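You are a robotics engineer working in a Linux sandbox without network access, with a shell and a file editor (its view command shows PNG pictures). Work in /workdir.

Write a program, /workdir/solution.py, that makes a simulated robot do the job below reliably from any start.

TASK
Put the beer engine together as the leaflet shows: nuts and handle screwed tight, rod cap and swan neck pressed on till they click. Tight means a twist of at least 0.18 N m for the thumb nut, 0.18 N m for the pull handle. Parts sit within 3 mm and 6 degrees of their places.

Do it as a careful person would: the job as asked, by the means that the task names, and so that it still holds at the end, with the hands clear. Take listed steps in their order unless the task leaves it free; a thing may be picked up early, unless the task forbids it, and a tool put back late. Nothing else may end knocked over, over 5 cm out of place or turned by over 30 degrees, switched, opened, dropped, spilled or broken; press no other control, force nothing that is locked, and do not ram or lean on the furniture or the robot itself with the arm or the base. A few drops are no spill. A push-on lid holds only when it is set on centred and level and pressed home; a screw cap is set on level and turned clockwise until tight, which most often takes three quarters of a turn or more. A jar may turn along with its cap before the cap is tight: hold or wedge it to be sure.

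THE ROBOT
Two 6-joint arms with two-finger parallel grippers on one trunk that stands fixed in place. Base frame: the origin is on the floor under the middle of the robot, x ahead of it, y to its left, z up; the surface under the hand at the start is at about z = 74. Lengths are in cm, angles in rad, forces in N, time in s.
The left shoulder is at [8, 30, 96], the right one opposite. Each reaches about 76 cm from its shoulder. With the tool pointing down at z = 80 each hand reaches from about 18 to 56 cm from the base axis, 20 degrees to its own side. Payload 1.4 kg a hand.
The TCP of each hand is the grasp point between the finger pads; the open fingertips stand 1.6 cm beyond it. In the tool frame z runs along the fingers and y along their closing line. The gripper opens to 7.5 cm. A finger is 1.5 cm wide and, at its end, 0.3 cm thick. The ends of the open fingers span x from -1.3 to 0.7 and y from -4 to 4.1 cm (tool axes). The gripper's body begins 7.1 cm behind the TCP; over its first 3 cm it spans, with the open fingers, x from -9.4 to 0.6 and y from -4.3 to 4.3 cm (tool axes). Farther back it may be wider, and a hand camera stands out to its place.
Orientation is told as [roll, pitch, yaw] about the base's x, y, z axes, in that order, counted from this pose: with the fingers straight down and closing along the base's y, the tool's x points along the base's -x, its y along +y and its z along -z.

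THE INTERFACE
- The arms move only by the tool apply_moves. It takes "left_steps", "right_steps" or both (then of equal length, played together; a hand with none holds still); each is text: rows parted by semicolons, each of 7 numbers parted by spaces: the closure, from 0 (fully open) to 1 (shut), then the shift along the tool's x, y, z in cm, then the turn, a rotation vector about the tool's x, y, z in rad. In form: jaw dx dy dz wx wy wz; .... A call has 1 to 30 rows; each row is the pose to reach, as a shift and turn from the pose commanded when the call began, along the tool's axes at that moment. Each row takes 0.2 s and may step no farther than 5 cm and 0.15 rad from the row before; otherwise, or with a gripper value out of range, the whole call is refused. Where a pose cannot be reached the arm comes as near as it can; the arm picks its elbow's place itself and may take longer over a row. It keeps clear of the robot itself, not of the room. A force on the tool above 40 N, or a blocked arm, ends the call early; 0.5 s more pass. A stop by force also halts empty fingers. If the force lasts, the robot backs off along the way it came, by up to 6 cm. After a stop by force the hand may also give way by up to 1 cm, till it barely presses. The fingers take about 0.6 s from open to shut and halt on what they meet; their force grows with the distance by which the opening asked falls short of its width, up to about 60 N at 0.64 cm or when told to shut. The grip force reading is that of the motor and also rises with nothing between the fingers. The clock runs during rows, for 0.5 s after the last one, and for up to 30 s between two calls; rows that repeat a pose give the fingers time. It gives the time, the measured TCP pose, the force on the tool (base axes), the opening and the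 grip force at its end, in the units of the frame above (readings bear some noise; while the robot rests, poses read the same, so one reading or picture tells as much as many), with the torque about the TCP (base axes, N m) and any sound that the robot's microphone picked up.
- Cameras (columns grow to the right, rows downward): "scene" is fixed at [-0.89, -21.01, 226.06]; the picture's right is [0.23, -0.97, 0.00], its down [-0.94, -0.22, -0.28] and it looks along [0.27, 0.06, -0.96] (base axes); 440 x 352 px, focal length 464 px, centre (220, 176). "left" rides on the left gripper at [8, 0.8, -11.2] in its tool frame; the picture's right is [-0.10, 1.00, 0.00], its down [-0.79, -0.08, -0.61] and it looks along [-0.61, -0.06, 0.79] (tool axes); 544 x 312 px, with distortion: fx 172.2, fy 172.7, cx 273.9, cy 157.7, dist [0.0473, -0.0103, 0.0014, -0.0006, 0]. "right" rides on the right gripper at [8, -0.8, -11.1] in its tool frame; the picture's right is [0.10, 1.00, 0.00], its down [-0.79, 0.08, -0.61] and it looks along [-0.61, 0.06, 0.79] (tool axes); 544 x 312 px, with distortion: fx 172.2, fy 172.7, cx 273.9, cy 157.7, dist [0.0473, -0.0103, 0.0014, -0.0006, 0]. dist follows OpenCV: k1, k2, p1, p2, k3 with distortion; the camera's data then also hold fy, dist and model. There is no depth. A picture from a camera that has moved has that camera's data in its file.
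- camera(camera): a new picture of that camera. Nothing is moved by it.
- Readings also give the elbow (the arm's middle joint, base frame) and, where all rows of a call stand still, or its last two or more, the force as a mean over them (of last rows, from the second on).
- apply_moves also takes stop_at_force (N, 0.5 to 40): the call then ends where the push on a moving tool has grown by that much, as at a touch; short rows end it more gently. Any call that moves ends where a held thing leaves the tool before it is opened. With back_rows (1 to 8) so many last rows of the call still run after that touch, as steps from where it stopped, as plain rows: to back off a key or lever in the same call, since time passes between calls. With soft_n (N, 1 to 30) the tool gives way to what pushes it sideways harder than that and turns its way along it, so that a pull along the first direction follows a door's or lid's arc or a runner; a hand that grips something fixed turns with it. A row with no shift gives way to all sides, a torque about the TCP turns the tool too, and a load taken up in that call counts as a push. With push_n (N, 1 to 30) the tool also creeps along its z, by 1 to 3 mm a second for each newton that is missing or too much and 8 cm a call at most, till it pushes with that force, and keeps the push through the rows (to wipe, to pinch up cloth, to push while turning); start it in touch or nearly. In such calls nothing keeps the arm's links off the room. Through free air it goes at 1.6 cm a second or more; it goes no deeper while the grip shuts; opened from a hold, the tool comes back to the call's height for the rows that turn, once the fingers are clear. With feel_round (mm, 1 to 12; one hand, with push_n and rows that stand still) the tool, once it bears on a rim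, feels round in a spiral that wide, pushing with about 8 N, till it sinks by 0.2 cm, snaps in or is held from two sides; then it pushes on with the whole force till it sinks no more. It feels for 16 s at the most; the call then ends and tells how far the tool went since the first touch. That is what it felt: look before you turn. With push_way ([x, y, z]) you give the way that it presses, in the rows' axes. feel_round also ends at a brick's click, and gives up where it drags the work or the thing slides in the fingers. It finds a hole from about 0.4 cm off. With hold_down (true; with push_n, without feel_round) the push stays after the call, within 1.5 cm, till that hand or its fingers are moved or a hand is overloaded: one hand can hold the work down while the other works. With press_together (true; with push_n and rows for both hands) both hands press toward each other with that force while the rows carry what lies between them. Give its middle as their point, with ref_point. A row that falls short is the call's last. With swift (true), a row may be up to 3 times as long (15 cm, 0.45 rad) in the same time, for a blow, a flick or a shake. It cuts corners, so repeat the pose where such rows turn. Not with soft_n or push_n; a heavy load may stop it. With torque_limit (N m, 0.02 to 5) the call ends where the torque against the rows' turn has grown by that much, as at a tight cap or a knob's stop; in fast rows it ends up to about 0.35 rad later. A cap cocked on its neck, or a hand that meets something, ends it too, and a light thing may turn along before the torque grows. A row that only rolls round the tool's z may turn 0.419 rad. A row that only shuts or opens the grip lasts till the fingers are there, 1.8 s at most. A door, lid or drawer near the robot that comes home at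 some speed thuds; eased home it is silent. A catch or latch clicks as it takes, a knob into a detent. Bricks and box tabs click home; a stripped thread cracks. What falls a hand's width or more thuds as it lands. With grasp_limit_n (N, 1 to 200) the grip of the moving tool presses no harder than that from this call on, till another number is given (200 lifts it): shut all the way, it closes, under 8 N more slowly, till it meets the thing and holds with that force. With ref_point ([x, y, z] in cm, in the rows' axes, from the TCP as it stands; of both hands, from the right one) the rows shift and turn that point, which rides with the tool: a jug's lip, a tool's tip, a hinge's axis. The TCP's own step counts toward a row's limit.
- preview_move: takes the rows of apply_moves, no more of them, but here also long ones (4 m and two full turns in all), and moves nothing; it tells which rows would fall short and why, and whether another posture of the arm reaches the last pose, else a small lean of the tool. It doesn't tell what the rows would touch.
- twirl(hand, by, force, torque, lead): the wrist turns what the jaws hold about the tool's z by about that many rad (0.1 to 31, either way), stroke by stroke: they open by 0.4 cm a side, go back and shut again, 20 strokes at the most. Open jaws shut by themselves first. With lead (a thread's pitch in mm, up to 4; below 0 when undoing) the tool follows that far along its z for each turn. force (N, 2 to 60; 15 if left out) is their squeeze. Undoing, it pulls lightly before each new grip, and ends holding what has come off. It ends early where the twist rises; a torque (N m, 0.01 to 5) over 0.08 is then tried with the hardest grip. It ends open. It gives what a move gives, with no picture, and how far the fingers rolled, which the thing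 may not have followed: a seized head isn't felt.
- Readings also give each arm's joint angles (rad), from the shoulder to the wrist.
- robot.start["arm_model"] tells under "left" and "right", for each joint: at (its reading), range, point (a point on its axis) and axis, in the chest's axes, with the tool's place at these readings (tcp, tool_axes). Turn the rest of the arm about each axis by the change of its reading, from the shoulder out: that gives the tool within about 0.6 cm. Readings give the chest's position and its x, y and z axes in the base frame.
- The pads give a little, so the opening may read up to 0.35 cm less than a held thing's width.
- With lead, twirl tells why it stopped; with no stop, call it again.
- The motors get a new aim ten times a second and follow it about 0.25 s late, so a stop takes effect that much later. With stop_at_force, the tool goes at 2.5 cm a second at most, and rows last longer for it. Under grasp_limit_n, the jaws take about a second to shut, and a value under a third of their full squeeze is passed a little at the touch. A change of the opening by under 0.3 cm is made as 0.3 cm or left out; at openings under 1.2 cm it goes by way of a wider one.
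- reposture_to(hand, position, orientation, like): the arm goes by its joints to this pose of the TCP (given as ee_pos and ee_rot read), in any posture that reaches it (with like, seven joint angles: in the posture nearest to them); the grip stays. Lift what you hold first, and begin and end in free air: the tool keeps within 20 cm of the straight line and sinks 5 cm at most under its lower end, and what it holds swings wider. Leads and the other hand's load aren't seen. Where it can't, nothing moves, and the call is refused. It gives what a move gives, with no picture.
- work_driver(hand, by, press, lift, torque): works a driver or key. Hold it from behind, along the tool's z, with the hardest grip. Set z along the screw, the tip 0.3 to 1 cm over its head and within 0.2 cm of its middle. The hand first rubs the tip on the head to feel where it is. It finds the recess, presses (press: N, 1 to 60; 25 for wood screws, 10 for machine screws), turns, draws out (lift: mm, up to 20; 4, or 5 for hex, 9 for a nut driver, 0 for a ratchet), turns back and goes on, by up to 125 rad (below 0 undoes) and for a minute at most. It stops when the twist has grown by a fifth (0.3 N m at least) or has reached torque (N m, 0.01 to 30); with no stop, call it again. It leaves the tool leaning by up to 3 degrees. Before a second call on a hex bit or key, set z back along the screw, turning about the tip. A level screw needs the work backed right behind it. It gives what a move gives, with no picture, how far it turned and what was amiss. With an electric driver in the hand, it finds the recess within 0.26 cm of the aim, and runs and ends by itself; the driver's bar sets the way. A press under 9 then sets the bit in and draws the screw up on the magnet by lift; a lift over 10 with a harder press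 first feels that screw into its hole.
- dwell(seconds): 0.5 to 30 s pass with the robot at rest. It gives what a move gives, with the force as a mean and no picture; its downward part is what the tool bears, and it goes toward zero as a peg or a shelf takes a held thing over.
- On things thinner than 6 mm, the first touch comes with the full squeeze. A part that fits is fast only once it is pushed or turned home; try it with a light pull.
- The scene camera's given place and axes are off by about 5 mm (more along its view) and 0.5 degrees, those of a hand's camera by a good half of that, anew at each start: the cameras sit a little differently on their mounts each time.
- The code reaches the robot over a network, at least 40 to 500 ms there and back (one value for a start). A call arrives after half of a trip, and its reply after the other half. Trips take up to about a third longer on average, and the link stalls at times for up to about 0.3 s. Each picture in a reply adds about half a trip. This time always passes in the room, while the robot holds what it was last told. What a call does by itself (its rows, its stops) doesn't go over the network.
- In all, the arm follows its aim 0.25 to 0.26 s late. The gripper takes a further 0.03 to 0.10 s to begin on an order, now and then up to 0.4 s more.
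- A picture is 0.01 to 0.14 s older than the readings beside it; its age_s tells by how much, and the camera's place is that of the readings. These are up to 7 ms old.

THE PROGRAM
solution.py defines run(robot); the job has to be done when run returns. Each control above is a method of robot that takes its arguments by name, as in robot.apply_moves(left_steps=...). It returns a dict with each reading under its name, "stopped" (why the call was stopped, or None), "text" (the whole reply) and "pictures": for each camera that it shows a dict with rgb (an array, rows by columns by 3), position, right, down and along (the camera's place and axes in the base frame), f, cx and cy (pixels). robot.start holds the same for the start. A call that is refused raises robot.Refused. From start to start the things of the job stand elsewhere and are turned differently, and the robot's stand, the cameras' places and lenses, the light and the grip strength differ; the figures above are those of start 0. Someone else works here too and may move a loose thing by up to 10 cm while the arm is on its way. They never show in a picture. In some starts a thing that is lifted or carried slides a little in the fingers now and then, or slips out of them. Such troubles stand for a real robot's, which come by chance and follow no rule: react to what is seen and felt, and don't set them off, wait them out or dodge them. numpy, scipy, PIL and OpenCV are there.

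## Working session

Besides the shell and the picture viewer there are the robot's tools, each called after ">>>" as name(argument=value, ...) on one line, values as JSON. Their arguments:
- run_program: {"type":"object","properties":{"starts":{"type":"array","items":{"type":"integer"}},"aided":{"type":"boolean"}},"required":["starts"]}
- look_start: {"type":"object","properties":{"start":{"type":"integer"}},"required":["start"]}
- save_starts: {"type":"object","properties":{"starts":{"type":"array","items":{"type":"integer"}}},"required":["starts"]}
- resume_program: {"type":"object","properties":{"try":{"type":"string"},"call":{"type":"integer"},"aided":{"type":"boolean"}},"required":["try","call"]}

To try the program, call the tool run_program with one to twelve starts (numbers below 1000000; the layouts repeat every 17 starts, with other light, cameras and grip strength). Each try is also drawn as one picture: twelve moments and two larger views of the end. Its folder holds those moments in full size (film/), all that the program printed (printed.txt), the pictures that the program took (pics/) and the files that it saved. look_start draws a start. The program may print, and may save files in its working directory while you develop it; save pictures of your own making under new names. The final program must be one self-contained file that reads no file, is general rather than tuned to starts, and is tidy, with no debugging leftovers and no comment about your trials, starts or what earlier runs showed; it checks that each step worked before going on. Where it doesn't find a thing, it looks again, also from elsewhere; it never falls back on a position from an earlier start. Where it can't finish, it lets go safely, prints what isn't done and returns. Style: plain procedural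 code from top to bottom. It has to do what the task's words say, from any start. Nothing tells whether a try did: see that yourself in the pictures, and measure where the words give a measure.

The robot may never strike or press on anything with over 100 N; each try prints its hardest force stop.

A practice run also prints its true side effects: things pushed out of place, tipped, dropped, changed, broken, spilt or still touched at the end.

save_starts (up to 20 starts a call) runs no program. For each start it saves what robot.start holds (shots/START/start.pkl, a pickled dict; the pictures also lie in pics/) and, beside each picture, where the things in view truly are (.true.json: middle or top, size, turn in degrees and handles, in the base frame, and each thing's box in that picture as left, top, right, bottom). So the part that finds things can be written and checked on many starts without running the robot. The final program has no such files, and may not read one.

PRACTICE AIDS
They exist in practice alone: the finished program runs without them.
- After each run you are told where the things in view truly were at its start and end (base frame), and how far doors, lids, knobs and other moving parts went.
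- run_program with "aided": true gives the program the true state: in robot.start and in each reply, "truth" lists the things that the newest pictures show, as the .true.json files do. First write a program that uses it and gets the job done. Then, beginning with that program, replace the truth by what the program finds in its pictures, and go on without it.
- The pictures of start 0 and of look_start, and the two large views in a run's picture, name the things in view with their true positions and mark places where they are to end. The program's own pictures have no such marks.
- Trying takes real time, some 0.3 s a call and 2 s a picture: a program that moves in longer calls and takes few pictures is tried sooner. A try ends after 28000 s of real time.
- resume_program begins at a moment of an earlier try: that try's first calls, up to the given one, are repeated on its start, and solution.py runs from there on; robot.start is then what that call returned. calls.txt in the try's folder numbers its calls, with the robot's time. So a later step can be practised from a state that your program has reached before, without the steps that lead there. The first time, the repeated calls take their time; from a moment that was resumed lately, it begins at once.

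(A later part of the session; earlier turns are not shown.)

```bash
cd /workdir && cat src/70_plan.py
```

```text
# ---------------------------------------------------------------- planning moves

ROOM = shape([], unseen=box(-40, 160, -160, 160, TABLE - 40, TABLE, WOOD) + box(-30, 17.2, -46, 46, TABLE, 90.5, BLACK)
             + box(-30, 9.2, -17.2, 17.2, 88, 140, BLACK))


def scenery(*without):
    """The (shape, pose) pairs of everything on the table but the given things and what the hands hold."""
    skipped = [id(thing) for thing in without + tuple(arm.load for arm in world.arms)]
    return [(BASE, world.engine)] + [(thing.shape, thing.T) for thing in world.things if id(thing) not in skipped]


def keep_out(arm, T=None):
    """The room round an arm that the robot does not let the other arm enter."""
    body = gather(arm_body(arm, T))
    body.size += 2.2
    return [(body, np.eye(4))]


def obstacles(*without, arm=None):
    """What a move has to keep clear of; with an arm given, the other arm counts too."""
    return gather([(ROOM, np.eye(4))] + scenery(*without) + (keep_out(other(arm)) if arm else []))


def part_balls(body):
    """Balls, as x, y, z and radius, that cover a part."""
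    thin = body.flanks[body.flanks[:, 6] < 1]
    rims = np.vstack([outline(body, eye)[0] for eye in 1e3 * np.eye(3)[:2]])
    rims = rims[np.unique(np.round(rims / 0.9), axis=0, return_index=True)[1]]
    return np.vstack([np.column_stack([rims, np.full(len(rims), 0.1)]), thin[::3][:, [0, 1, 2, 6]]])


def clearance(arm, q, width, body, load=None, most=2.5):
    """How far the arm stays from the solids at each set of true joint angles."""
    tool = tool_at(arm, q)
    least = gaps(body, carry(tool, jaw_balls(arm, width)), arm.balls[:, 3], most)
    least = np.minimum(least, gaps(body, *limb_balls(arm, q), most))
    if load:
        balls = part_balls(load.shape)
        least = np.minimum(least, gaps(body, carry(tool @ load.in_hand, balls[:, :3]), balls[:, 3], most))
    return least


def ease(arm, T, width, body, wanted=0.6):
    """From 0 to 1, how well the tool can stand at each of the poses."""
    q = angles(arm, T)
    free = slack(arm, q)
    good, out = np.flatnonzero(free > 0.02), np.zeros(len(T))
    if len(good):
        gap = clearance(arm, q[good], np.broadcast_to(width, len(T))[good], body, most=wanted)
        out[good] = np.sqrt(np.minimum(free[good] / 0.25, 1) * np.clip((gap - 0.08) / (wanted - 0.08), 0, 1))
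    return out


def pace(A, B):
    """The way between poses, with turns counted as the distance that the hand's body goes."""
    way = untwist(inverse(A) @ B)
    return np.maximum(length(way[..., :3]), 25 * length(way[..., 3:]))


def way_points(arm, start, goal):
    """Joint angles of the start, the goal, and poses that a way between them might pass."""
    poses = [start, goal]
    for end in (start, goal):
        inward = unit((arm.home[:3, 3] - (20, 0, 0) - end[:3, 3]) * (1, 1, 0))
        poses += [pose(up * EZ + back * inward) @ end for up in (0, 4, 9, 16, 24) for back in (0, 6, 14) if up + back]
        poses += [end @ shift(z=-back) for back in (3, 7, 13)]
    chance = np.random.default_rng(1)
    for middle in between(start, goal, chance.uniform(0, 1, 40)):
        place = middle[:3, 3] + chance.uniform((-18, -12, 2), (2, 12, 28))
        poses.append(pose(place, turn(chance.normal(0, 0.2, 3)) @ middle[:3, :3]))
    return angles(arm, np.array(poses + [arm.home]))


def route(arm, goal, width, caution=0.2):
    """Tool poses, one for each row, along a way to the goal that keeps clear; None if there is none.

    The gap that is kept grows by the caution for each centimetre away from the start and the goal.
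    """
    body, q = obstacles(arm=arm), way_points(arm, now(arm), goal)
    if slack(arm, q[1]) < 0 or clearance(arm, q[1:2], width, gather(keep_out(other(arm))))[0] < 1:
        return None
    q = np.vstack([q[:2], q[2:][slack(arm, q[2:]) > 0.03]])
    gap = clearance(arm, q, width, body, arm.load)
    ends = tool_at(arm, q[:2])

    def needed(T):
        away = [np.maximum(pace(T, end) - 3, 0) for end in ends]
        return np.min([np.minimum(min(gap[k], 1) - 0.15 + caution * away[k], 2) for k in (0, 1)], 0)

    q = q[gap >= needed(tool_at(arm, q))]
    poses = tool_at(arm, q)
    far = pace(np.repeat(poses, len(q), 0), np.tile(poses, (len(q), 1, 1))).reshape(len(q), -1)
    cost, legs = far + 6, {}
    while True:
        total, before = dijkstra(cost, indices=1, return_predecessors=True)
        if np.isinf(total[0]):
            return route(arm, goal, width, 0.06) if caution > 0.1 else None
        chain = [0]
        while chain[-1] != 1:
            chain.append(before[chain[-1]])
        for i, j in zip(chain, chain[1:]):
            if (i, j) not in legs:
                passed = np.linspace(q[i], q[j], int(far[i, j] / 0.9) + 3)
                legs[i, j] = tool_at(arm, passed), clearance(arm, passed, width, body, arm.load)
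                if np.any(legs[i, j][1] < needed(legs[i, j][0])):
                    cost[i, j] = cost[j, i] = np.inf
                    break
        else:
            return np.concatenate([paced(*legs[leg], arm.load) for leg in zip(chain, chain[1:])])


def paced(poses, gap, loaded):
    """Picks rows from closely spaced poses, the shorter the nearer they come to things."""
    step = np.clip(1.2 + 1.3 * gap[1:], 1.2, 3.2 if loaded else 4.4)
    time = np.r_[0, np.cumsum(pace(poses[:-1], poses[1:]) / step + 1e-6)]
    n = int(time[-1]) + 1
    return poses[np.unique(np.searchsorted(time, np.arange(1, n + 1) / n * time[-1] - 1e-9))]


def travel(arm, goal, width=None):
    """Takes the tool to a pose by a way that keeps clear, and sets the opening of an empty hand."""
    rows = route(arm, goal, arm.width if width is None else max(width, arm.width))
    if rows is None and park(other(arm)):
        rows = route(arm, goal, arm.width if width is None else max(width, arm.width))
    if rows is None:
        raise Trouble(f"no clear way for the {arm.side} arm")
    if width is not None:
        arm.jaw = 1 - width / OPEN
    arm.lag = np.zeros(6)
    reply = send(arm, rows)
    if reply["stopped"] or pace(now(arm), goal) > 3:
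        raise Trouble(f"the {arm.side} arm was stopped: {reply['stopped']}")
    resync(arm)


def park(arm):
    """Takes an arm out of the way, high at its own side; tells whether it moved."""
    goal = pose((24, 38 * SIDE[arm.side], 106), turn(0.4 * SIDE[arm.side] * EZ) @ turn(-0.3 * EY) @ DOWN)
    rows = route(arm, goal, arm.width) if pace(now(arm), goal) > 3 else None
    if rows is not None:
        send(arm, rows)
    return rows is not None


# ---------------------------------------------------------------- planning grips

def narrow(score, check):
    """Lowers each positive score to what the check gives for its index."""
    alive = np.flatnonzero(score > 0)
    if len(alive):
        score[alive] = np.minimum(score[alive], check(alive))
    return score


def stands(arm, part, places, G, widths, rise, wider, thin=1, sweep=1):
    """For each place of the part and each grip, how well the hand can hold it there and bring it there.

    Rise is the shift by which the part leaves its place, the jaws open by wider to let go, and the sweep
    counts the spins through which the hand should be free to turn it clockwise. Gives the scores, the tool
    poses, and the shifts by which the open hand backs off, each for the best spin of the part.
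    """
    spins = part.kind.spins[::thin] if len(part.kind.spins) > 2 else part.kind.spins
    grid = (len(places), len(G), len(spins))
    tools = (places[:, None, None] @ spins @ G[:, None]).reshape(-1, 4, 4)
    place, grip, _ = np.unravel_index(np.arange(len(tools)), grid)
    shut, wide, around = widths[grip], np.minimum(widths[grip] + wider, OPEN), obstacles(part)
    corners = [(0, 0, 1.4), (-9, 4, -7), (-9, -4, -7), arm.mount[:3, 3], (0, 0, -16)]
    score = 1.0 * (carry(tools, corners)[..., 2].min(1) > TABLE)
    narrow(score, lambda i: ease(arm, tools[i], wide[i], around))
    score = np.minimum.accumulate([np.roll(score.reshape(grid), k, 2) for k in range(sweep)]).mean(0).ravel()
    for share in np.linspace(1, 0, int(length(rise) / 1.5) + 1, endpoint=False):
        narrow(score, lambda i: ease(arm, pose(share * rise) @ tools[i], shut[i], around))

    def backing(i, way):
        backed = pose(way[i]) @ tools[i]
        local = carry(inverse(places[place[i]]) @ backed, jaw_balls(arm, wide[i]))
        return ease(arm, backed, wide[i], around) * (gaps(part.shape, local, arm.balls[:, 3], 0.2) > 0.12)

    backs = np.stack([-3.5 * tools[:, :3, 2], 3.5 * unit(EZ - 0.4 * tools[:, :3, 2])])
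    ways = np.stack([score, 0.95 * score])
    for scores, back in zip(ways, backs):
        for share in (1, 0.25, 0.6):
            narrow(scores, lambda i: backing(i, share * back))
    roomy = ways.max(0) * (1 + 0.05 * np.clip(slack(arm, angles(arm, tools)), 0, 1))
    best = roomy.reshape(grid).argmax(2) + grid[2] * np.arange(grid[0] * grid[1]).reshape(grid[:2])
    return roomy[best], tools[best], backs[ways.argmax(0)[best], best]


def seat_stands(arm, part, step, G, widths):
    """Like stands, for each way in which the part may lean as it comes to its seat."""
    seats = world.engine @ step.seat @ step.leans
    score, tools, backs = stands(arm, part, seats, G, widths, (step.entries[0] + 1.5) * way_out(step), step.wider,
                                 sweep=step.sweep)
    return score * (1 - np.arccos(step.leans[:, 2:3, 2]) / (25 * DEG)), tools, backs


def way_out(step):
    return (world.engine @ step.seat)[:3, 2]


def free_spots(part):
    """Places on the table, left, middle and right, with the most room for putting a part down."""
    body, spots = gather(scenery(part)), []
    for y in (24, 0, -24):
        grid = np.array([(x, y + dy, TABLE + 1.5) for x in range(31, 50, 2) for dy in range(-12, 13, 2)])
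        room = gaps(body, grid[:, None], 0, 12) - length(part.kind.span[:2]) / 2
        best = np.argmax(np.minimum(room, 5) - 0.08 * length(grid[:, :2] - (39, y)))
        if room[best] > 1:
            spots.append((*grid[best, :2], TABLE))
    return spots


def table_places(part):
    """The poses in which a part may be put down, and how steady each is."""
    kind, places, steady = part.kind, [], []
    for spot in free_spots(part):
        for number, rest in enumerate(kind.rests):
            upright = len(kind.spins) > 2 and abs(rest[2, 2]) > 0.99
            for yaw in ROUND[::72 if upright else 4]:
                places.append(pose(spot) @ yaw @ pose(-(rest @ pose(kind.middle))[:3, 3] * (1, 1, 0)) @ rest)
                steady.append(0.5 if number else 1)
    if not places:
        raise Trouble(f"no room to put the {part.name} down")
    return np.array(places), np.array(steady)[:, None]


def plan_move(part, step):
    """The next move of a part toward its seat: straight there, or to a spot where it can be gripped anew."""
    lift, options, values = (part.sunk + 2.5) * EZ, [], {}
    for arm in world.arms:
        G, widths, worth = grips(part.kind, arm)
        worth = worth * part.luck.get(arm.side, 1)
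        take = [column[0] for column in stands(arm, part, part.T[None], G, widths, lift, 1.4)]
        score, tools, backs = seat_stands(arm, part, step, G, widths)
        values[arm.side] = take, (score * worth).max(0), worth
        score = score * worth * take[0]
        best = np.unravel_index(score.argmax(), score.shape)
        options.append((score[best], arm, best[1], tools[best], backs[best], True))
    ideal = max(seated.max() for _, seated, _ in values.values())
    if max(option[0] for option in options) < 0.35 * ideal:
        options += detours(part, values)
    score, arm, grip, tool, back, final = max(options, key=lambda option: option[0])
    if score <= 0:
        raise Trouble(f"no grip brings the {part.name} to its place")
    take, (G, widths, _) = values[arm.side][0], grips(part.kind, arm)
    return SimpleNamespace(arm=arm, grip=grip, width=widths[grip], take=take[1][grip], approach=take[2][grip], lift=lift,
                           place=tool @ inverse(G[grip]), G=G[grip], back=back, final=final, score=score)


def detours(part, values):
    """For each arm, the best move to a spot on the table from where one or two more moves reach the seat."""
    (places, steady), tables = table_places(part), []
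    for arm in world.arms:
        (take, seated, worth), (G, widths, _) = values[arm.side], grips(part.kind, arm)
        chosen = np.unique([np.argsort(-score)[:90] for score in (take[0] * worth, seated)])
        chosen = np.union1d(chosen, np.random.default_rng(2).permutation(np.flatnonzero(worth > 0.5))[:60])
        score, tools, backs = stands(arm, part, places, G[chosen], widths[chosen], 2.5 * EZ, 1.2, 3)
        tables.append((arm, chosen, score * steady, tools, backs))
    onward = np.max([(score * values[arm.side][1][chosen]).max(1) for arm, chosen, score, _, _ in tables], 0)
    further = [(score * (score * onward[:, None]).max(0) * values[arm.side][2][chosen]).max(1)
               for arm, chosen, score, _, _ in tables]
    onward, options = np.maximum(onward, 0.4 * np.max(further, 0)), []
    for arm, chosen, score, tools, backs in tables:
        take, _, worth = values[arm.side]
        total = 0.5 * score * onward[:, None] * np.sqrt(take[0] * worth)[chosen]
        best = np.unravel_index(total.argmax(), total.shape)
        options.append((total[best], arm, chosen[best[1]], tools[best], backs[best], False))
    return options


# ---------------------------------------------------------------- planning looks

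def viewpoints(arm, focus, ranges, heights, body, rolls=(0,)):
    """Tool poses that keep clear and show the focus beside the fingers, and the camera's places in them."""
    around, up, far, aside, below, roll = (a.ravel() for a in np.meshgrid(
        np.arange(-120, 121, 12) * DEG, np.array(heights) * DEG, ranges, np.array([-40, -20, 0, 20, 40]) * DEG,
        np.array([12, 28]) * DEG, np.array(rolls) * DEG))
    eyes = focus - far[:, None] * np.stack([np.cos(around) * np.cos(up), np.sin(around) * np.cos(up), -np.sin(up)], 1)
    tools = spin(EZ, around + aside) @ spin(EY, up - below - 53 * DEG) @ pose(axes=DOWN) @ spin(EZ, roll)
    tools[:, :3, 3] = eyes - tools[:, :3, :3] @ arm.mount[:3, 3]
    u, v, depth = carry(inverse(tools @ arm.mount), [focus])[:, 0].T
    q = angles(arm, tools)
    good = np.flatnonzero((np.abs(u) < 1.05 * depth) & (v > -0.65 * depth) & (v < -0.1 * depth) & (slack(arm, q) > 0.08))
    good = good[clearance(arm, q[good], OPEN, body, most=2.5) >= 2.4] if len(good) else good
    return tools[good], eyes[good]


def cover(view, *without):
    """The solids that may hide things in a view."""
    loads = [(arm.load.shape, now(arm) @ arm.load.in_hand) for arm in world.arms
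             if arm.load and not any(arm.load is thing for thing in without)]
    body = gather(view.hands + loads + scenery(*without)[any(thing is BASE for thing in without):])
    return subset(body, body.colour != GLASS)


def post_watcher(arm, part, places, worker_poses):
    """Takes an arm to where its camera sees the foot of a part, at each of its places, from the working hand's side."""
    worker = other(arm)
    working = [solid for tool in worker_poses for solid in keep_out(worker, tool)] + [(part.shape, T) for T in places]
    foot = part.shape.edges[:, :3][part.shape.edges[:, 2] < part.shape.edges[:, 2].min() + 2.6]
    points = carry(places, foot[::len(foot) // 40 + 1])
    focus = points.mean((0, 1))
    tools, eyes = viewpoints(arm, focus, (15, 19, 24, 30, 38), (8, 20, 33, 48),
                             gather([(obstacles(part), np.eye(4))] + working))
    eyes, index = np.unique(eyes.round(3), axis=0, return_inverse=True)
    worth = (0.1 + length(np.cross(unit(focus - eyes), unit(focus - (worker_poses[0] @ worker.mount)[:3, 3]))) ** 2)
    for spots, tool in zip(points, worker_poses):
        hiding = gather(scenery(part) + arm_body(worker, tool))
        hiding = subset(hiding, hiding.colour != GLASS)
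        worth *= np.array([0.1 + np.mean(first_hits(hiding, eye, spots).min(0) > 0.97) for eye in eyes]) ** 2
    worth = (worth / length(focus - eyes))[index.ravel()] * (1 - 0.002 * np.minimum(pace(tools, now(arm)), 100))
    u, v, depth = np.moveaxis(carry(inverse(tools @ arm.mount), points.reshape(-1, 3)), -1, 0)
    worth *= np.mean((np.abs(u) < 1.4 * depth) & (v > -0.8 * depth) & (v < 0.05 * depth), 1) ** 2
    for best in np.argsort(-worth)[:30:6]:
        rows = route(arm, tools[best], OPEN)
        if rows is not None:
            arm.jaw = 0.0
            send(arm, rows)
            if pace(now(arm), tools[best]) < 3:
                return
    raise Trouble(f"no view of the {part.name} from the side")
```

```bash
cd /workdir && cat src/40_models.py src/50_hand.py
```

```text
# ---------------------------------------------------------------- the things of the job

WHITE, RED, BLUE, GREEN, BRASS, BLACK, STEEL, GLASS, WOOD, MAROON = range(10)
SIDEWAYS = spin(EX, 90 * DEG)
ROUND = spin(EZ, np.arange(72) * 5 * DEG)
POST, STUD, OUTLET, TRAY = 8.55, 4.32, -4.58, -11.29


def loop(corners):
    return [line(a, b) for a, b in zip(corners, corners[1:] + corners[:1])]


def base_shape():
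    post = shift(POST)
    solids = (box(-17.45, 12.48, -5.91, 5.91, 0, 2.07, MAROON) + disc(2.25, 2.07, 3.52, STEEL, bore=0.6)
              + box(-2.51, 2.51, -2.27, 2.27, 2.07, 2.93, BRASS, post)
              + box(-2.15, 2.15, -1.87, 1.87, 2.93, 13.4, BLACK, post)
              + box(-19.77, -17.45, -1.09, 1.09, 0, 0.2, BRASS) + box(12.48, 14.8, -1.09, 1.09, 0, 0.2, BRASS))
    marks = loop([(0, -5.96, 0.29), (6.5, -5.96, 0.29), (6.5, -5.96, 1.57), (0, -5.96, 1.57)])
    for side in (-1, 1):
        solids += disc(0.29, 2.07, 12.61, STEEL, shift(y=side * STUD))
        solids += box(-1.98, 1.98, side * 1.28, side * 1.96, 13.4, 15.88, BRASS, post)
        marks += [circle(0.49, shift(POST, side * y, 14.74) @ SIDEWAYS) for y in (1.28, 1.96)]
        for end in (-1, 1):
            corner = shift(TRAY + end * 5.13, side * 2.91)
            solids += box(0, end * 0.3, side * 0.3, -side * 1.37, 2.07, 2.69, BRASS, corner)
            solids += box(0, -end * 1.37, 0, side * 0.3, 2.07, 2.69, BRASS, corner)
    return shape(solids, marks)


def head_shape():
    solids = (box(-2.79, 2.79, -5.5, 5.5, 0.4, 1.5, BLACK) + box(-3.7, -2.79, -1.08, 1.08, 0.4, 1.5, BLACK)
              + disc(2.25, 0, 0.4, BLACK, rims=(1, 0)) + disc(1.19, 0.42, 2.58, BRASS, shift(OUTLET), bore=0.6))
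    holes = [circle(0.76, shift(z=1.5))] + [circle(0.36, shift(0, side * STUD, 1.5)) for side in (-1, 1)]
    return shape(solids, holes)


def rocker_shape():
    solids = (box(-2.15, 2.15, -1.2, 1.2, 0, 2.35, STEEL) + box(-9.75, -2.15, -0.97, 0.97, 0, 0.82, STEEL)
              + box(-0.72, 0.72, -0.72, 0.72, 2.35, 3.5, STEEL) + disc(0.3, 3.5, 5.15, STEEL))
    holes = [circle(0.48, shift(0, side * 1.2, 1.35) @ SIDEWAYS) for side in (-1, 1)]
    return shape(solids, holes + [circle(0.43, shift(-POST, 0, 0.82))])


def neck_shape():
    bow = [(3.22 * np.cos(a) - 3.22, 0, 12.8 + 3.22 * np.sin(a)) for a in np.linspace(0, np.pi, 11)]
    return shape(disc(0.88, 1.8, 3.62, STEEL) + pipe([(0, 0, 3.62)] + bow + [(-6.44, 0, 9.6)], 0.49, STEEL)
                 + disc(0.76, 8.2, 9.6, WHITE, shift(-6.44)) + disc(0.55, 0, 1.8, STEEL))


def clip_shape():
    rims = [circle(3.48, shift(0, y, 4.35) @ SIDEWAYS, 1.14) for y in (-3.2, -2.84)]
    square = loop([(-0.79, -0.79, 0.8), (0.79, -0.79, 0.8), (0.79, 0.79, 0.8), (-0.79, 0.79, 0.8)])
    oval = [s for z, r in ((3.65, 3.23), (4.35, 3.45), (5.05, 3.23))
            for y0, y1, colour in ((2.86, 3.1, BRASS), (3.1, 3.18, GREEN))
            for s in disc(r, y0, y1, colour, shift(z=z) @ SIDEWAYS)]
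    return shape(disc(1.5, 0, 0.8, BRASS) + box(-1, 1, -2.84, -1.1, 0, 0.9, BRASS), rims + square, oval)


def handle_shape():
    grip = [(1.16, 3.8), (1.1, 5.2), (1.18, 6.7), (1.48, 9.7), (1.63, 11.2), (1.81, 12.7), (1.73, 14.2), (1.43, 16.3)]
    knob = [(1.46, 16.7), (0.65, 17.5), (0.89, 18.1), (0.74, 18.65), (0.3, 18.95)]
    return shape(disc(1.49, 0, 1.95, BRASS) + disc(1.49, 1.95, 2.5, BRASS, top=1.18, rims=(0, 1))
                 + disc(1.18, 2.5, 3.8, BRASS, top=1.37, rims=(0, 1)) + lathe(grip, BLACK)
                 + disc(1.46, 16.3, 16.7, BRASS) + lathe(knob, BRASS))


def board_shape():
    rails = [s for x in (-8.2, -5) for s in box(x - 0.3, x + 0.3, -3.4, 3.4, 2, 2.78, WOOD)]
    return shape(box(-11, 11, -6, 6, 0, 2, WOOD) + rails + box(0, 3, 0.7, 1.5, 2, 2.37, WOOD))


def tipped(*angles):
    """The directions that point up in a round part that is tipped by these degrees."""
    return [np.array([np.sin(a * DEG), 0, np.cos(a * DEG)]) for a in angles]


def on_axis(*heights):
    return [(0, 0, z) for z in heights]


def model(body, sites, ups, spins=ROUND, squeeze=40):
    """A kind of part.

    Sites are the places to grip it: closing line, width, worth and points. Ups are the directions
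    that may point up when it lies on the table. Spins are the turns that leave it looking the same.
    """
    rests = pose(axes=[upright_to(up).T for up in ups])
    sides = outline(body, np.array([0, 1e3, 0]))[0]
    rests[:, 2, 3] = -carry(rests, sides)[..., 2].min(1)
    return SimpleNamespace(shape=body, sites=sites, rests=rests, spins=spins, squeeze=squeeze, grips={},
                           middle=(sides.min(0) + sides.max(0)) / 2, span=np.ptp(sides, axis=0))


KINDS = {
    "sealing ring": model(
        shape(disc(2.9, 0, 0.5, RED, bore=2.37)),
        [(EY, 0.53, 1, [(0, y, z) for y in (-2.635, 2.635) for z in (0.55, 0.7, 0.85)])], tipped(0), squeeze=15),
    "inlet poppet": model(
        shape(disc(0.57, 0, 1.17, WHITE) + disc(1.4, 1.17, 1.52, WHITE) + disc(0.64, 1.52, 2.65, WHITE)),
        [(EY, 1.28, 1, on_axis(2.3, 2.55, 2.8)), (EY, 2.8, 0.4, on_axis(1.3, 1.6, 2)), (EY, 1.12, 0.8, on_axis(0, 0.4))],
        tipped(0, 54, 124, 180), squeeze=25),
    "pump cylinder": model(
        shape(disc(2.72, 0, 7.5, GLASS, bore=2.33)),
        [(EY, 5.44, 1, on_axis(1, 2.5, 4, 5, 6, 6.8))], tipped(0, 90), squeeze=25),
    "piston": model(
        shape(disc(2.25, 0, 1.77, WHITE) + disc(2.25, 1.77, 2.15, BLACK) + disc(2.25, 2.15, 2.5, WHITE)
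              + disc(0.48, 2.5, 9.69, STEEL) + disc(0.33, 9.69, 12, STEEL)),
        [(EY, 0.96, 1, on_axis(4.5, 6, 7.5, 8.5)), (EY, 0.66, 0.7, on_axis(11.2))], tipped(0, 101)),
    "cylinder head": model(
        head_shape(),
        [(EX, 5.58, 1, [(0, y, z) for y in (-4.2, -3.2, -2.4, 2.4, 3.2, 4.2) for z in (0.5, 0.9, 1.3)]),
         (EZ, 1.1, 0.6, [(x, y, 0.95) for x in (-2, 0, 2) for y in (-4.5, -3.3, 3.3, 4.5)])],
        [EZ, unit(np.array([-0.15, 0, -1])), -EX, EY, -EY], ROUND[:1], 55),
    "thumb nut": model(
        shape(disc(0.8, 0, 0.43, BRASS) + disc(1.3, 0.43, 1.58, BRASS, bore=0.28)),
        [(EY, 2.6, 1, on_axis(0.3, 0.7, 1.0, 1.3, 1.6))], tipped(0, 90, 180)),
    "gland bush": model(
        shape(disc(0.7, 0, 0.98, BLUE, bore=0.52) + disc(1.2, 0.98, 2.19, BLUE, bore=0.52)),
        [(EY, 2.4, 1, on_axis(0.8, 1.2, 1.6, 2.0))], tipped(0, 90, 180)),
    "rocker arm": model(
        rocker_shape(),
        [(EX, 1.44, 0.8, on_axis(3.0, 3.5, 3.8)), (EX, 4.3, 1, on_axis(1.6, 2.0, 2.4)),
         (EY, 2.4, 1, on_axis(1.2, 1.8)), (EY, 1.94, 0.7, [(-3.8, 0, z) for z in (0.4, 1.0)]),
         (EZ, 0.82, 0.6, [(-3.8, y, 0.41) for y in (-0.3, 0.3)])],
        [EZ, EY, -EY], ROUND[:1], 55),
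    "rod cap": model(
        shape(disc(0.94, 0, 1.42, RED) + disc(0.94, 1.42, 1.8, RED, top=0.36, rims=(0, 0))),
        [(EY, 1.88, 1, on_axis(0.4, 0.8, 1.1, 1.4))], tipped(0, 90, 160), squeeze=55),
    "pivot pin": model(
        shape(disc(0.39, 0, 4.35, STEEL) + disc(0.86, 4.35, 6.15, BRASS)),
        [(EY, 1.64, 1, on_axis(5.0, 5.4, 5.8)), (EY, 0.78, 0.4, on_axis(2.6))], tipped(90, 84, 180)),
    "drip catcher": model(
        shape(box(-5, 5, -2.8, 2.8, 0, 1.95, STEEL)),
        [(EY, 5.6, 1, [(x, 0, z) for x in (-3.5, -2, 0, 2, 3.5) for z in (1.3, 1.9)]),
         (EZ, 1.95, 0.6, [(x, y, 0.97) for x in (-3, 0, 3) for y in (-2, 2)])],
        [EZ, EY, -EY], ROUND[::36], 30),
    "swan neck": model(
        neck_shape(), [(axis, 0.98, 1, on_axis(6, 8.5, 11)) for axis in ROUND[:36:3, :3, 0]], [EY, -EY], ROUND[:1], 55),
    "pump clip": model(
        clip_shape(),
        [(EY, 0.36, 1, [(x, -3.02, z) for x, z in ((0, 6.8), (-1.6, 6.2), (1.6, 6.2), (-2.2, 4.6), (2.2, 4.6))]),
         (EX, 6.88, 0.4, [(0, -3.02, 4.35)]), (EX, 3.0, 0.5, on_axis(0.4, 1.0))],
        [EZ, EY, unit(np.array([0, -0.85, -0.5]))], ROUND[:1]),
    "pull handle": model(
        handle_shape(), [(EY, 3.6, 1, on_axis(13.0)), (EY, 2.92, 0.6, on_axis(16.5)), (EY, 2.98, 0.6, on_axis(1.2))],
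        tipped(0, 88), squeeze=55),
}
BASE = base_shape()
PEG_BOARD = board_shape()
PARTS_BLOCK = shape(box(-10, 10, -7.5, 7.5, 0, 2, WOOD))


# ---------------------------------------------------------------- the hands

OPEN = 7.5
LOWEST = np.array([-2.0, -1.53, 0.42, -1.53, -1.53, -2.05])
HIGHEST = np.array([2.0, 2.05, 3.0, 1.53, 1.53, 2.05])
LIMBS = {1: [(0, 0, z, 4.2) for z in (9, 15, 21, 26)],
         2: [(-4, 0, 2, 4)] + [(-6, 0, z, 3.8) for z in (6, 11, 16, 20.5, 24.5)],
         3: [(0, 0, 3, 3.6), (0, 0, 7.4, 3.2), (-3.5, 0, 7.4, 3.3), (-7, 0, 7.4, 3.3)]}


def finger_section(z):
    """Front, back and thickness of a finger at this place along the tool's z."""
    levels = (-7, -5, -4, -2, -0.8, 1.55)
    return (np.interp(z, levels, (0.65, 0.65, 0.65, 0.65, 0.65, 0.47)),
            np.interp(z, levels, (-9.4, -5.5, -4.37, -3.1, -2.32, -0.59)),
            np.interp(z, levels, (2.3, 2.29, 1.86, 1.0, 0.61, 0.36)))


def finger_room(z):
    """Like finger_section, for the room that a finger needs, which is more than shows of it."""
    levels = (-6.3, -5.3, -4.7, -4, -3.25, -2.6, -1.6, 0.3, 1.55)
    return (np.interp(z, levels, (1.0, 1.0, 1.0, 0.9, 0.8, 0.8, 0.68, 0.65, 0.5)),
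            np.interp(z, levels, (-9.4, -9.3, -7.8, -6.4, -5.2, -4.5, -3.5, -1.8, -0.7)),
            np.interp(z, levels, (2.5, 2.5, 2.45, 1.9, 1.7, 1.6, 0.85, 0.5, 0.36)))


def hand_balls(mount):
    """Balls that fill a hand, as x, y, z, radius and the side that they go to when the jaws open."""
    rows, z = [], 1.4
    while z > -6.3:
        front, back, thick = finger_room(z)
        r = thick / 2
        spots = np.linspace(back + 1.15 * r, front - r, int((front - back - thick) / (1.4 * r)) + 2)
        rows += [(x, side * r, z, r, side) for x in spots for side in (-1, 1)]
        z -= 1.25 * r
    rows += [(x, y, -8.05, 1.85, 0) for x in np.linspace(-7.8, -0.7, 5) for y in np.linspace(-2.9, 2.9, 4)]
    rows += [(-4.4, 0, z, 3.3, 0) for z in (-12, -15, -18)]
    camera = mount[:3, 3] - 0.9 * mount[:3, 2]
    rows += [(*camera, 1.5, 0)] + [(*(camera + s * ((-2, 0, -13) - camera)), 0.8, 0) for s in (0.25, 0.45, 0.65)]
    return np.array(rows)


def hand_solids(width, mount):
    solids = box(-9.4, 0.65, -4.4, 4.4, -6, -10, BLACK) + disc(3, -20, -10, BLACK, shift(-4.4))
    levels = (1.6, 0.8, 0, -1, -2, -3, -4, -5, -6)
    for side in (-1, 1):
        for z0, z1 in zip(levels, levels[1:]):
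            front, back, thick = finger_section(z1)
            solids += box(back, front, side * width / 2, side * (width / 2 + thick), z0, z1, BLACK)
    camera = mount @ shift(z=-1.2)
    return solids + box(-1.1, 1.1, -1.1, 1.1, -1, 1, BLACK, camera) + pipe([camera[:3, 3], (-2, 0, -13)], 0.5, BLACK)


def finger_shape(width):
    """The edges of the fingers that the hand's own camera sees."""
    marks = []
    for side in (-1, 1):
        outer = [(x, side * (width / 2 + thick), z) for x, thick, z in
                 ((0.47, 0.36, 1.55), (0.65, 0.61, -0.8), (0.65, 1.0, -2), (0.65, 2.29, -5))]
        inner = [(x, side * (width / 2 + thick), z) for x, thick, z in
                 ((-4.37, 0, -4), (-2.47, 0, -1), (-0.59, 0, 1.55), (0.47, 0, 1.55), (0.74, 0.22, -5))]
        marks += [line(a, b) for chain in (outer, inner) for a, b in zip(chain, chain[1:])]
        marks.append(line((-1.2, side * width / 2, -5.89), (0.4, side * width / 2, -5.89)))
    return shape([], marks, box(-1, 0, -1, 1, -14, -13, BLACK))


def jaw_balls(arm, width):
    """The hand's balls in the tool's frame, for one or many openings."""
    return arm.balls[:, :3] + np.multiply.outer(np.asarray(width) / 2, arm.balls[:, 4:] * EY)


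def limb_balls(arm, q):
    frames = links(arm.side, q)
    centres = [carry(arm.stand @ frames[k], np.array(rows)[:, :3]) for k, rows in LIMBS.items()]
    return np.concatenate(centres, -2), np.array([row[3] for rows in LIMBS.values() for row in rows])


def pad_points(deepest):
    """Points on a finger's inner face, from its tip back to this place along the tool's z."""
    return np.array([(x, 0, z) for z in np.arange(1.45, deepest, -0.12)
                     for x in np.arange(finger_section(z)[0] - 0.1, finger_section(z)[1] + 0.1, -0.12)])


def grips(kind, arm):
    """The ways to hold a kind of part: tool poses in the part's frame, widths and worth."""
    if arm.side in kind.grips:
        return kind.grips[arm.side]
    pad = pad_points(-2)
    tilts = spin(EY, -np.r_[-180:20:10, 20:70:5, 70:180:10] * DEG) @ pose(axes=DOWN)
    hands = (tilts[:, None] @ pose([(0.2, 0, -0.7), (0.1, 0, -1.15)])).reshape(-1, 4, 4)
    found = []
    for closing, width, worth, points in kind.sites:
        frames = pose(axes=[upright_to(sign * closing) for sign in (1, -1)]) @ SIDEWAYS
        if closing[2] == 0:
            frames = spin(EZ, np.arctan2(-closing[0], closing[1]) + np.array([0, np.pi]))
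        frames = frames[:1] if len(kind.spins) > 2 else frames
        G = (pose(points)[:, None, None] @ frames[:, None] @ hands).reshape(-1, 4, 4)
        G = G[gaps(kind.shape, carry(G, jaw_balls(arm, width + 0.3)), arm.balls[:, 3], 0.2) > 0.03]
        errors = pose([(x, 0, z) for x, z in ((-0.2, 0), (0.2, 0), (0, 0.2), (0.2, 0.2), (-0.2, 0.2))])
        fingers = carry(G[:, None] @ errors, jaw_balls(arm, width + 0.3)).reshape(-1, len(arm.balls), 3)
        safe = (gaps(kind.shape, fingers, arm.balls[:, 3], 0.2) > 0.03).reshape(len(G), len(errors))
        worth, hold = worth * 0.7 ** np.sum(~safe, 1), np.ones(len(G))
        for side in (-1, 1):
            spots = carry(G, pad + side * width / 2 * EY)
            touch = gaps(kind.shape, spots.reshape(-1, 1, 3), 0, 0.1).reshape(len(G), len(pad)) < 0.025
            count = touch.sum(1) + 1e-6
            spread = touch @ np.sum(pad ** 2, 1) / count - np.sum((touch @ pad / count[:, None]) ** 2, 1)
            hold = np.minimum(hold, (count > 5) * np.sqrt(np.sqrt(np.abs(spread)) / 0.45))
        found.append((G[hold > 0], np.full(np.sum(hold > 0), width), (worth * hold)[hold > 0]))
    kind.grips[arm.side] = [np.concatenate(column) for column in zip(*found)]
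    return kind.grips[arm.side]
```

```bash
cd /workdir && cat dev/hooks.py dev/m_exp.py dev/lg.py dev/sn.py dev/lib.py
```

```text
# ================================================================ DEV LAYER
import os, pickle, time, traceback, copy, glob
np.set_printoptions(precision=2, suppress=True, linewidth=200)
DEV = SimpleNamespace(n=0, t=0, log=None, truth={}, t0=time.time(), snaps=0, quiet=False)
BOSS=[(57.4,-13),(52.5,16),(51.6,17.2),(63,8),(58.5,3),(62,-3),(57.5,8),(56.5,-2),(60,7),(62.5,-2),(57.5,3),(57,-13),(56,1),(57,7),(62.5,9),(62.5,-12),(62.5,-13)]

def note(*a):
    if DEV.log is None: DEV.log = open('log.txt', 'a')
    print(f'[{DEV.n} {DEV.t:.0f}s {time.time()-DEV.t0:.0f}r]', *a, file=DEV.log, flush=True)

def six(T):
    v = untwist(T); return f'{v[:3]} {np.degrees(v[3:]).round(1)}'

def eng(T):
    L = inverse(world.engine) @ T
    return f'{L[:3,3]} z{np.degrees(L[:2,2]).round(1)} yaw{np.degrees(heading(L)):.1f}'

def keep_truth(r):
    tr = r.get('truth') if isinstance(r, dict) else None
    if tr:
        tr = tr['things'] if isinstance(tr, dict) else tr
        DEV.last = tr
        for name in {t['name'] for t in tr}:
            new = [t for t in tr if t['name'] == name]
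            old = DEV.truth.get(name, [])
            if name == 'thumb nut' and len(new) == 1 and old:
                old = sorted(old, key=lambda t: -length(np.array(t['centre']) - new[0]['centre']))
                if len(old) == 2 or length(np.array(old[0]['centre']) - new[0]['centre']) > 1: new = new + old[:1]
            DEV.truth[name] = new

def truth_of(part):
    c = centre_of(part)[:3, 3]
    ts = [t for t in getattr(DEV, 'last', []) if t['name'] == part.name]
    if not ts: return ''
    t = min(ts, key=lambda t: length(t['centre'] - c))
    return f"est-true {c - t['centre']} true tilt {t['tilt']} yaw {t['yaw']} (est {np.degrees(heading(part.T)):.0f}) z {t['foot_top_z']}"

_call = call
def call(name, **a):
    r = _call(name, **a)
    DEV.n += 1; DEV.t = r.get('t', DEV.t); keep_truth(r)
    if name != 'camera':
        side = 'left' if 'left_steps' in a or a.get('hand') == 'left' else 'right'; arm = world.arms[side == 'right']
        opts = {k: v for k, v in a.items() if not k.endswith('_steps')}
        rows = a.get(side + '_steps', '').count(';') + 1
        extra = [l for l in r['text'].split('\n') if l.strip() and not l.startswith(('t:', 'left_', 'right_', 'chest')) and 'joints allow' not in l]
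        if not DEV.quiet or r['stopped']:
            note('  .', side[0], rows, opts or '', 'at', (inverse(world.engine) @ now(arm))[:3, 3] if hasattr(world, 'engine') else '', 'F', arm.force.round().astype(int), 'w', arm.width, r['stopped'] or '', ' '.join(extra)[:260])
    return r

_prepare = prepare
def prepare(picture):
    v = _prepare(picture); v.picture = picture; return v

def crop(view, focus, half, drawn=(), n=360):
    eye = view.T[:3, 3]; d = unit(focus - eye); r = unit(np.cross(d, EZ)); dn = np.cross(d, r); D = length(focus - eye)
    g = np.linspace(-half, half, n); P = focus + g[None, :, None] * r + g[:, None, None] * dn
    uv = project(view, P).astype('f4')
    im = cv2.remap(view.picture['rgb'][:, :, ::-1], uv[..., 0], uv[..., 1], cv2.INTER_LANCZOS4)
    im = np.ascontiguousarray((255 * (im / 255.) ** .7).astype('u1'))
    for k, (body, T, cov) in enumerate(drawn):
        _, pts, _, _ = seen_edges(view, body, T, cov)
        for p in pts:
            w = (p - eye) * D / ((p - eye) @ d); u, v = (np.array([w @ r, w @ dn]) / half + 1) / 2 * (n - 1)
            if 0 <= u < n - 1 and 0 <= v < n - 1: im[int(v):int(v)+2, int(u):int(u)+2] = [(0, 255, 0), (0, 255, 255), (255, 0, 255), (255, 255, 0)][k % 4]
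    return im

def snap(tag, views, focus, half, things=()):
    os.makedirs('snaps', exist_ok=True)
    ims = [crop(v, focus, half, [(BASE, world.engine, cover(v, BASE)) if t is BASE else (t.shape, t.T, cover(v, t)) for t in things if t is not None]) for v in views]
    im = np.ascontiguousarray(np.hstack(ims)); cv2.putText(im, f'{DEV.n} {tag}', (3, 13), 0, .45, (0, 255, 0), 1)
    DEV.snaps += 1
    cv2.imwrite(f'snaps/{DEV.n:04d}_{DEV.snaps%10}_{tag.replace(" ", "_")}.jpg', im, [1, 92])

def freeze(obj):
    class P(pickle.Pickler):
        def persistent_id(self, o):
            return ids.get(id(o))
    ids = {id(world.robot): ('robot',), id(BASE): ('BASE',), id(PEG_BOARD): ('PEG_BOARD',), id(PARTS_BLOCK): ('PARTS_BLOCK',)}
    for name, k in KINDS.items(): ids[id(k)] = ('kind', name); ids[id(k.shape)] = ('shape', name)
    def gather_views(o):
        if isinstance(o, (list, tuple)): [gather_views(x) for x in o]
        elif isinstance(o, dict): [gather_views(x) for x in o.values()]
        elif hasattr(o, 'slant'):
            for f in ('rgb', 'gx', 'gy', 'slant'): ids[id(getattr(o, f))] = ('none',)
    gather_views(obj); gather_views(list(vars(world).values()))
    import io; b = io.BytesIO(); P(b).dump(obj); return b.getvalue()

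def thaw(path, robot=None):
    class U(pickle.Unpickler):
        def persistent_load(self, k):
            return {'robot': lambda: robot, 'none': lambda: None, 'kind': lambda: KINDS[k[1]], 'shape': lambda: KINDS[k[1]].shape}.get(k[0], lambda: globals()[k[0]])()
    d = U(open(path, 'rb')).load()
    vars(world).clear(); vars(world).update(d['world']); DEV.n = d['n']; DEV.truth = d.get('truth', {}); DEV.last = d.get('last', [])
    def mend(o):
        if isinstance(o, (list, tuple)): [mend(x) for x in o]
        elif isinstance(o, dict): [mend(x) for x in o.values()]
        elif hasattr(o, 'slant') and o.slant is None:
            v = _prepare(o.picture)
            for f in ('rgb', 'gx', 'gy', 'slant'): setattr(o, f, getattr(v, f))
    world.chance = np.random.default_rng(0)
    for t in world.things:
        if getattr(t, 'kind', None): t.shape = t.kind.shape
    for a in world.arms: vars(a).setdefault('synced', 9); a.balls = hand_balls(a.mount)
    mend(d); return d

def keep(tag, **extra):
    os.makedirs('ck', exist_ok=True)
    open(f'ck/{DEV.n:04d}_{tag.replace(" ", "_")}.pkl', 'wb').write(freeze(dict(world=vars(world), n=DEV.n, truth=DEV.truth, last=getattr(DEV, 'last', []), **extra)))

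def true_T(t):
    n=t['name']; c=np.array(t['centre'],float); R=spin(EZ,t['yaw']*DEG)
    if n not in KINDS: return pose((c[0],c[1],74))@R
    k=KINDS[n]
    if n=='pivot pin': R=R@SIDEWAYS
    elif t['tilt']>20: R=R@spin(EY,-t['tilt']*DEG)
    return pose(c)@R@pose(-k.middle)

def things_of(truth):
    out=[]
    for t in truth:
        k=KINDS.get(t['name'])
        out.append(SimpleNamespace(name=t['name'],kind=k,shape=k.shape if k else {'peg board':PEG_BOARD,'parts block':PARTS_BLOCK}.get(t['name']) or shape([],unseen=box(-t['size'][0]/2,t['size'][0]/2,-t['size'][1]/2,t['size'][1]/2,0,t['size'][2],GLASS)),T=true_T(t),placed=False,luck={},sunk={'swan neck':1.8,'pull handle':1.4}.get(t['name'],0)))
    return out

def wrap_fn(name, after):
    if name not in globals(): return
    f = globals()[name]
    def g(*a, **k):
        r = f(*a, **k); after(r, *a, **k); return r
    globals()[name] = g

def _sight(r, view, part, *a, **k):
    note('sight', part.name, f'score {r.score:.2f}', r.counts, 'x', r.x.round(1), 'stand', (view.arm.stand @ inverse(view.arm.base))[:3, 3], truth_of(part))
    snap('sight ' + part.name, [view], centre_of(part)[:3, 3], max(2.5, .7 * part.kind.span.max()), [part])
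    keep('v sight ' + part.name, views=[view], part=part)
wrap_fn('sight', _sight)
wrap_fn('sight_engine', lambda r, view: note('engine seen', view.arm.side, None if r is None else six(inverse(view.T) @ r)))

def _load(r, arm, view):
    part = arm.load; part.T = view.tool @ part.in_hand
    note('load', part.name, f'score {r.score:.2f}', r.counts, 'x', r.x, truth_of(part))
    snap('load ' + part.name, [view], centre_of(part)[:3, 3], max(2.5, .7 * part.kind.span.max()), [part])
    keep('v load ' + part.name, views=[view], part=part)
wrap_fn('check_load', _load)

def _measure(r, arm, support=None, *a, **k):
    part = arm.load
    if k.get('afresh') and hasattr(DEV, 'G'): note('INHAND', part.name, six(pose((part.in_hand @ pose(part.kind.middle))[:3, 3] - (inverse(DEV.G) @ pose(part.kind.middle))[:3, 3], (part.in_hand @ DEV.G)[:3, :3])))
    note('measure', part.name, eng(part.T), 'scores', r.scores, r.counts, 'x', np.abs(r.x[:24]).reshape(4, 6).max(1).round(1), truth_of(part), ('| sup ' + eng(support.T)) if support else '')
    snap('measure ' + part.name, r.views, part.T[:3, 3], max(4, .55 * part.kind.span[:2].max()), [part, BASE, support])
    keep('v measure ' + part.name, views=r.views, part=part, support=support)
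wrap_fn('measure', _measure)

def _plan(m, part, *a, **k):
    T = inverse(world.engine) @ m.place @ m.G; DEV.G = m.G
    note('PLAN', part.name, m.arm.side, f'score {m.score:.2f} final {m.final} width {m.width} tilt {np.degrees(np.arccos(np.clip(-T[2,2],-1,1))):.0f} az {np.degrees(np.arctan2(-T[0,2],T[1,2])):.0f} G', m.G[:3, 3])
wrap_fn('plan_move', _plan)

def _seat(r, part, step):
    note('CHECK', part.name, eng(part.T), 'scores', r.scores, truth_of(part))
    snap('check ' + part.name, r.views, centre_of(part)[:3, 3], max(4, .6 * part.kind.span.max()), [part, BASE])
    keep('v check ' + part.name, views=r.views, part=part)
wrap_fn('check_seat', _seat)

_play = play_rows
def play_rows(arm, aims, jaws=None, **o):
    before = arm.aim; r = _play(arm, aims, jaws, **o)
    with open('moves.txt', 'a') as f:
        print(DEV.n, int(arm.side == 'right'), int(arm.load is not None), len(aims), *np.r_[joints(arm.side, np.concatenate([before[None], aims])[-2]), joints(arm.side, arm.aim), joints(arm.side, arm.read), arm.force, arm.torque].round(5), file=f)
    return r
exec(open('/workdir/dev/steps.py').read())
def tr(name):
    return [(t['centre'], t['yaw'], t['tilt'], t['foot_top_z']) for t in DEV.last if t['name'] == name]
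def run(robot):
    try:
        d = thaw('/workdir/runs/029_start9/ck/0312_stroke.pkl', robot); part, move = d['part'], d['move']; arm = move.arm
        DEV.n = 317; step = STEPS[5]; step.support = None
        views = [look(a) for a in world.arms]; snap('end', views, carry(world.engine, [(0, 1, 11)])[0], 7, [BASE]); note(tr('cylinder head'), tr('thumb nut'))
        set_jaws(arm, 3.3); arm.load = None
        send(arm, turned(hold_at(SimpleNamespace(load=part), target(step, move, 0)), target(step, move, 0), np.array([15, 10]) * DEG))
        glide(arm, pose(move.back) @ now(arm), 1.0)
        views = [look(a) for a in world.arms]; snap('end', views, carry(world.engine, [(0, 1, 11)])[0], 7, [BASE]); note(tr('cylinder head'), tr('thumb nut'))
        part.placed = True; part.T = world.engine @ step.seat; keep('done 5')
    except Exception:
        note(traceback.format_exc())
#!/usr/bin/env python3
# lg.py run[:start] [from] [to] [all] : compact log
import sys,glob,re
r=sys.argv[1].split(':'); a=int(sys.argv[2]) if len(sys.argv)>2 else 0; b=int(sys.argv[3]) if len(sys.argv)>3 else 1e9; al=len(sys.argv)>4
for run in sorted(glob.glob(f'/workdir/runs/{int(r[0]):03d}_'+(f'start{r[1]}' if len(r)>1 else '*'))):
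  print('==',run.split('/')[-1])
  for l in open(run+'/log.txt'):
    m=re.match(r'\[(\d+) (\d+)s \d+r\] (.*)',l)
    if not m:
        if l.strip() and not l.startswith('  '): print(l.rstrip()[:150])
        continue
    n=int(m[1]); t=m[3]
    if not a<=n<=b or t.startswith('engine seen') and 'None' not in t or t.startswith('Traceback'): continue
    if t.startswith('  .') and not al and not re.search(r'w [\d.]+ +\S',t): continue
    t=re.sub(r' yaw -?[\d.]+ \(est -?\d+\)','',t); t=re.sub(r' x \[[^\]]*\]','',t); t=re.sub(r'\] \[[\d ]+\]',']',t)
    t=re.sub(r' +',' ',t).replace('[ ','[').replace(' ]',']').replace(' 0.',' .').replace('[0.','[.').replace('-0.','-.').replace('est-true','e-t').replace('true tilt','tt').replace('scores','sc')
    t=re.sub(r'^measure [a-z ]+','m ',t); t=re.sub(r'^(sight|load) [a-z ]+score',r'\1',t)
    print(n,t[:230])
#!/usr/bin/env python3
# sn.py run from to [pattern] [scale] -> tmp/a.png mosaic of snaps
import sys,glob,cv2,numpy as np,os
r=sys.argv[1].split(":"); run=glob.glob(f"/workdir/runs/{int(r[0]):03d}_"+(f"start{r[1]}" if len(r)>1 else "*"))[0]; a,b=int(sys.argv[2]),int(sys.argv[3]); pat=sys.argv[4] if len(sys.argv)>4 else ''; sc=float(sys.argv[5]) if len(sys.argv)>5 else 1
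fs=[f for f in sorted(glob.glob(run+'/snaps/*.jpg')) if a<=int(os.path.basename(f)[:4])<=b and pat in os.path.basename(f)]
tiles=[]
for f in fs:
    im=cv2.imread(f); tiles+=[im[:,i:i+360] for i in range(0,im.shape[1],360)]
cols=4 if len(tiles)<=16 else 6
while len(tiles)%cols: tiles.append(np.zeros_like(tiles[0]))
im=np.vstack([np.hstack(tiles[i:i+cols]) for i in range(0,len(tiles),cols)])
if cols==6: sc*=.75
cv2.imwrite('/workdir/tmp/a.png',cv2.resize(im,None,fx=sc,fy=sc,interpolation=cv2.INTER_AREA)); print(len(fs),im.shape)
# offline: src + hooks
import glob,pickle,json,time,sys
for f in sorted(glob.glob('/workdir/src/*.py')): exec(compile(open(f).read(),f,'exec'))
exec(open('/workdir/dev/hooks.py').read())
note=lambda *a: print(*a)
keep=lambda *a,**k: None
def mosaic(ims,cols,out='/workdir/tmp/a.png'):
    h=max(i.shape[0] for i in ims);w=max(i.shape[1] for i in ims)
    ims=[cv2.copyMakeBorder(i,0,h-i.shape[0],0,w-i.shape[1],0) for i in ims]
    while len(ims)%cols: ims.append(np.zeros_like(ims[0]))
    cv2.imwrite(out,np.vstack([np.hstack(ims[i:i+cols]) for i in range(0,len(ims),cols)]))
```

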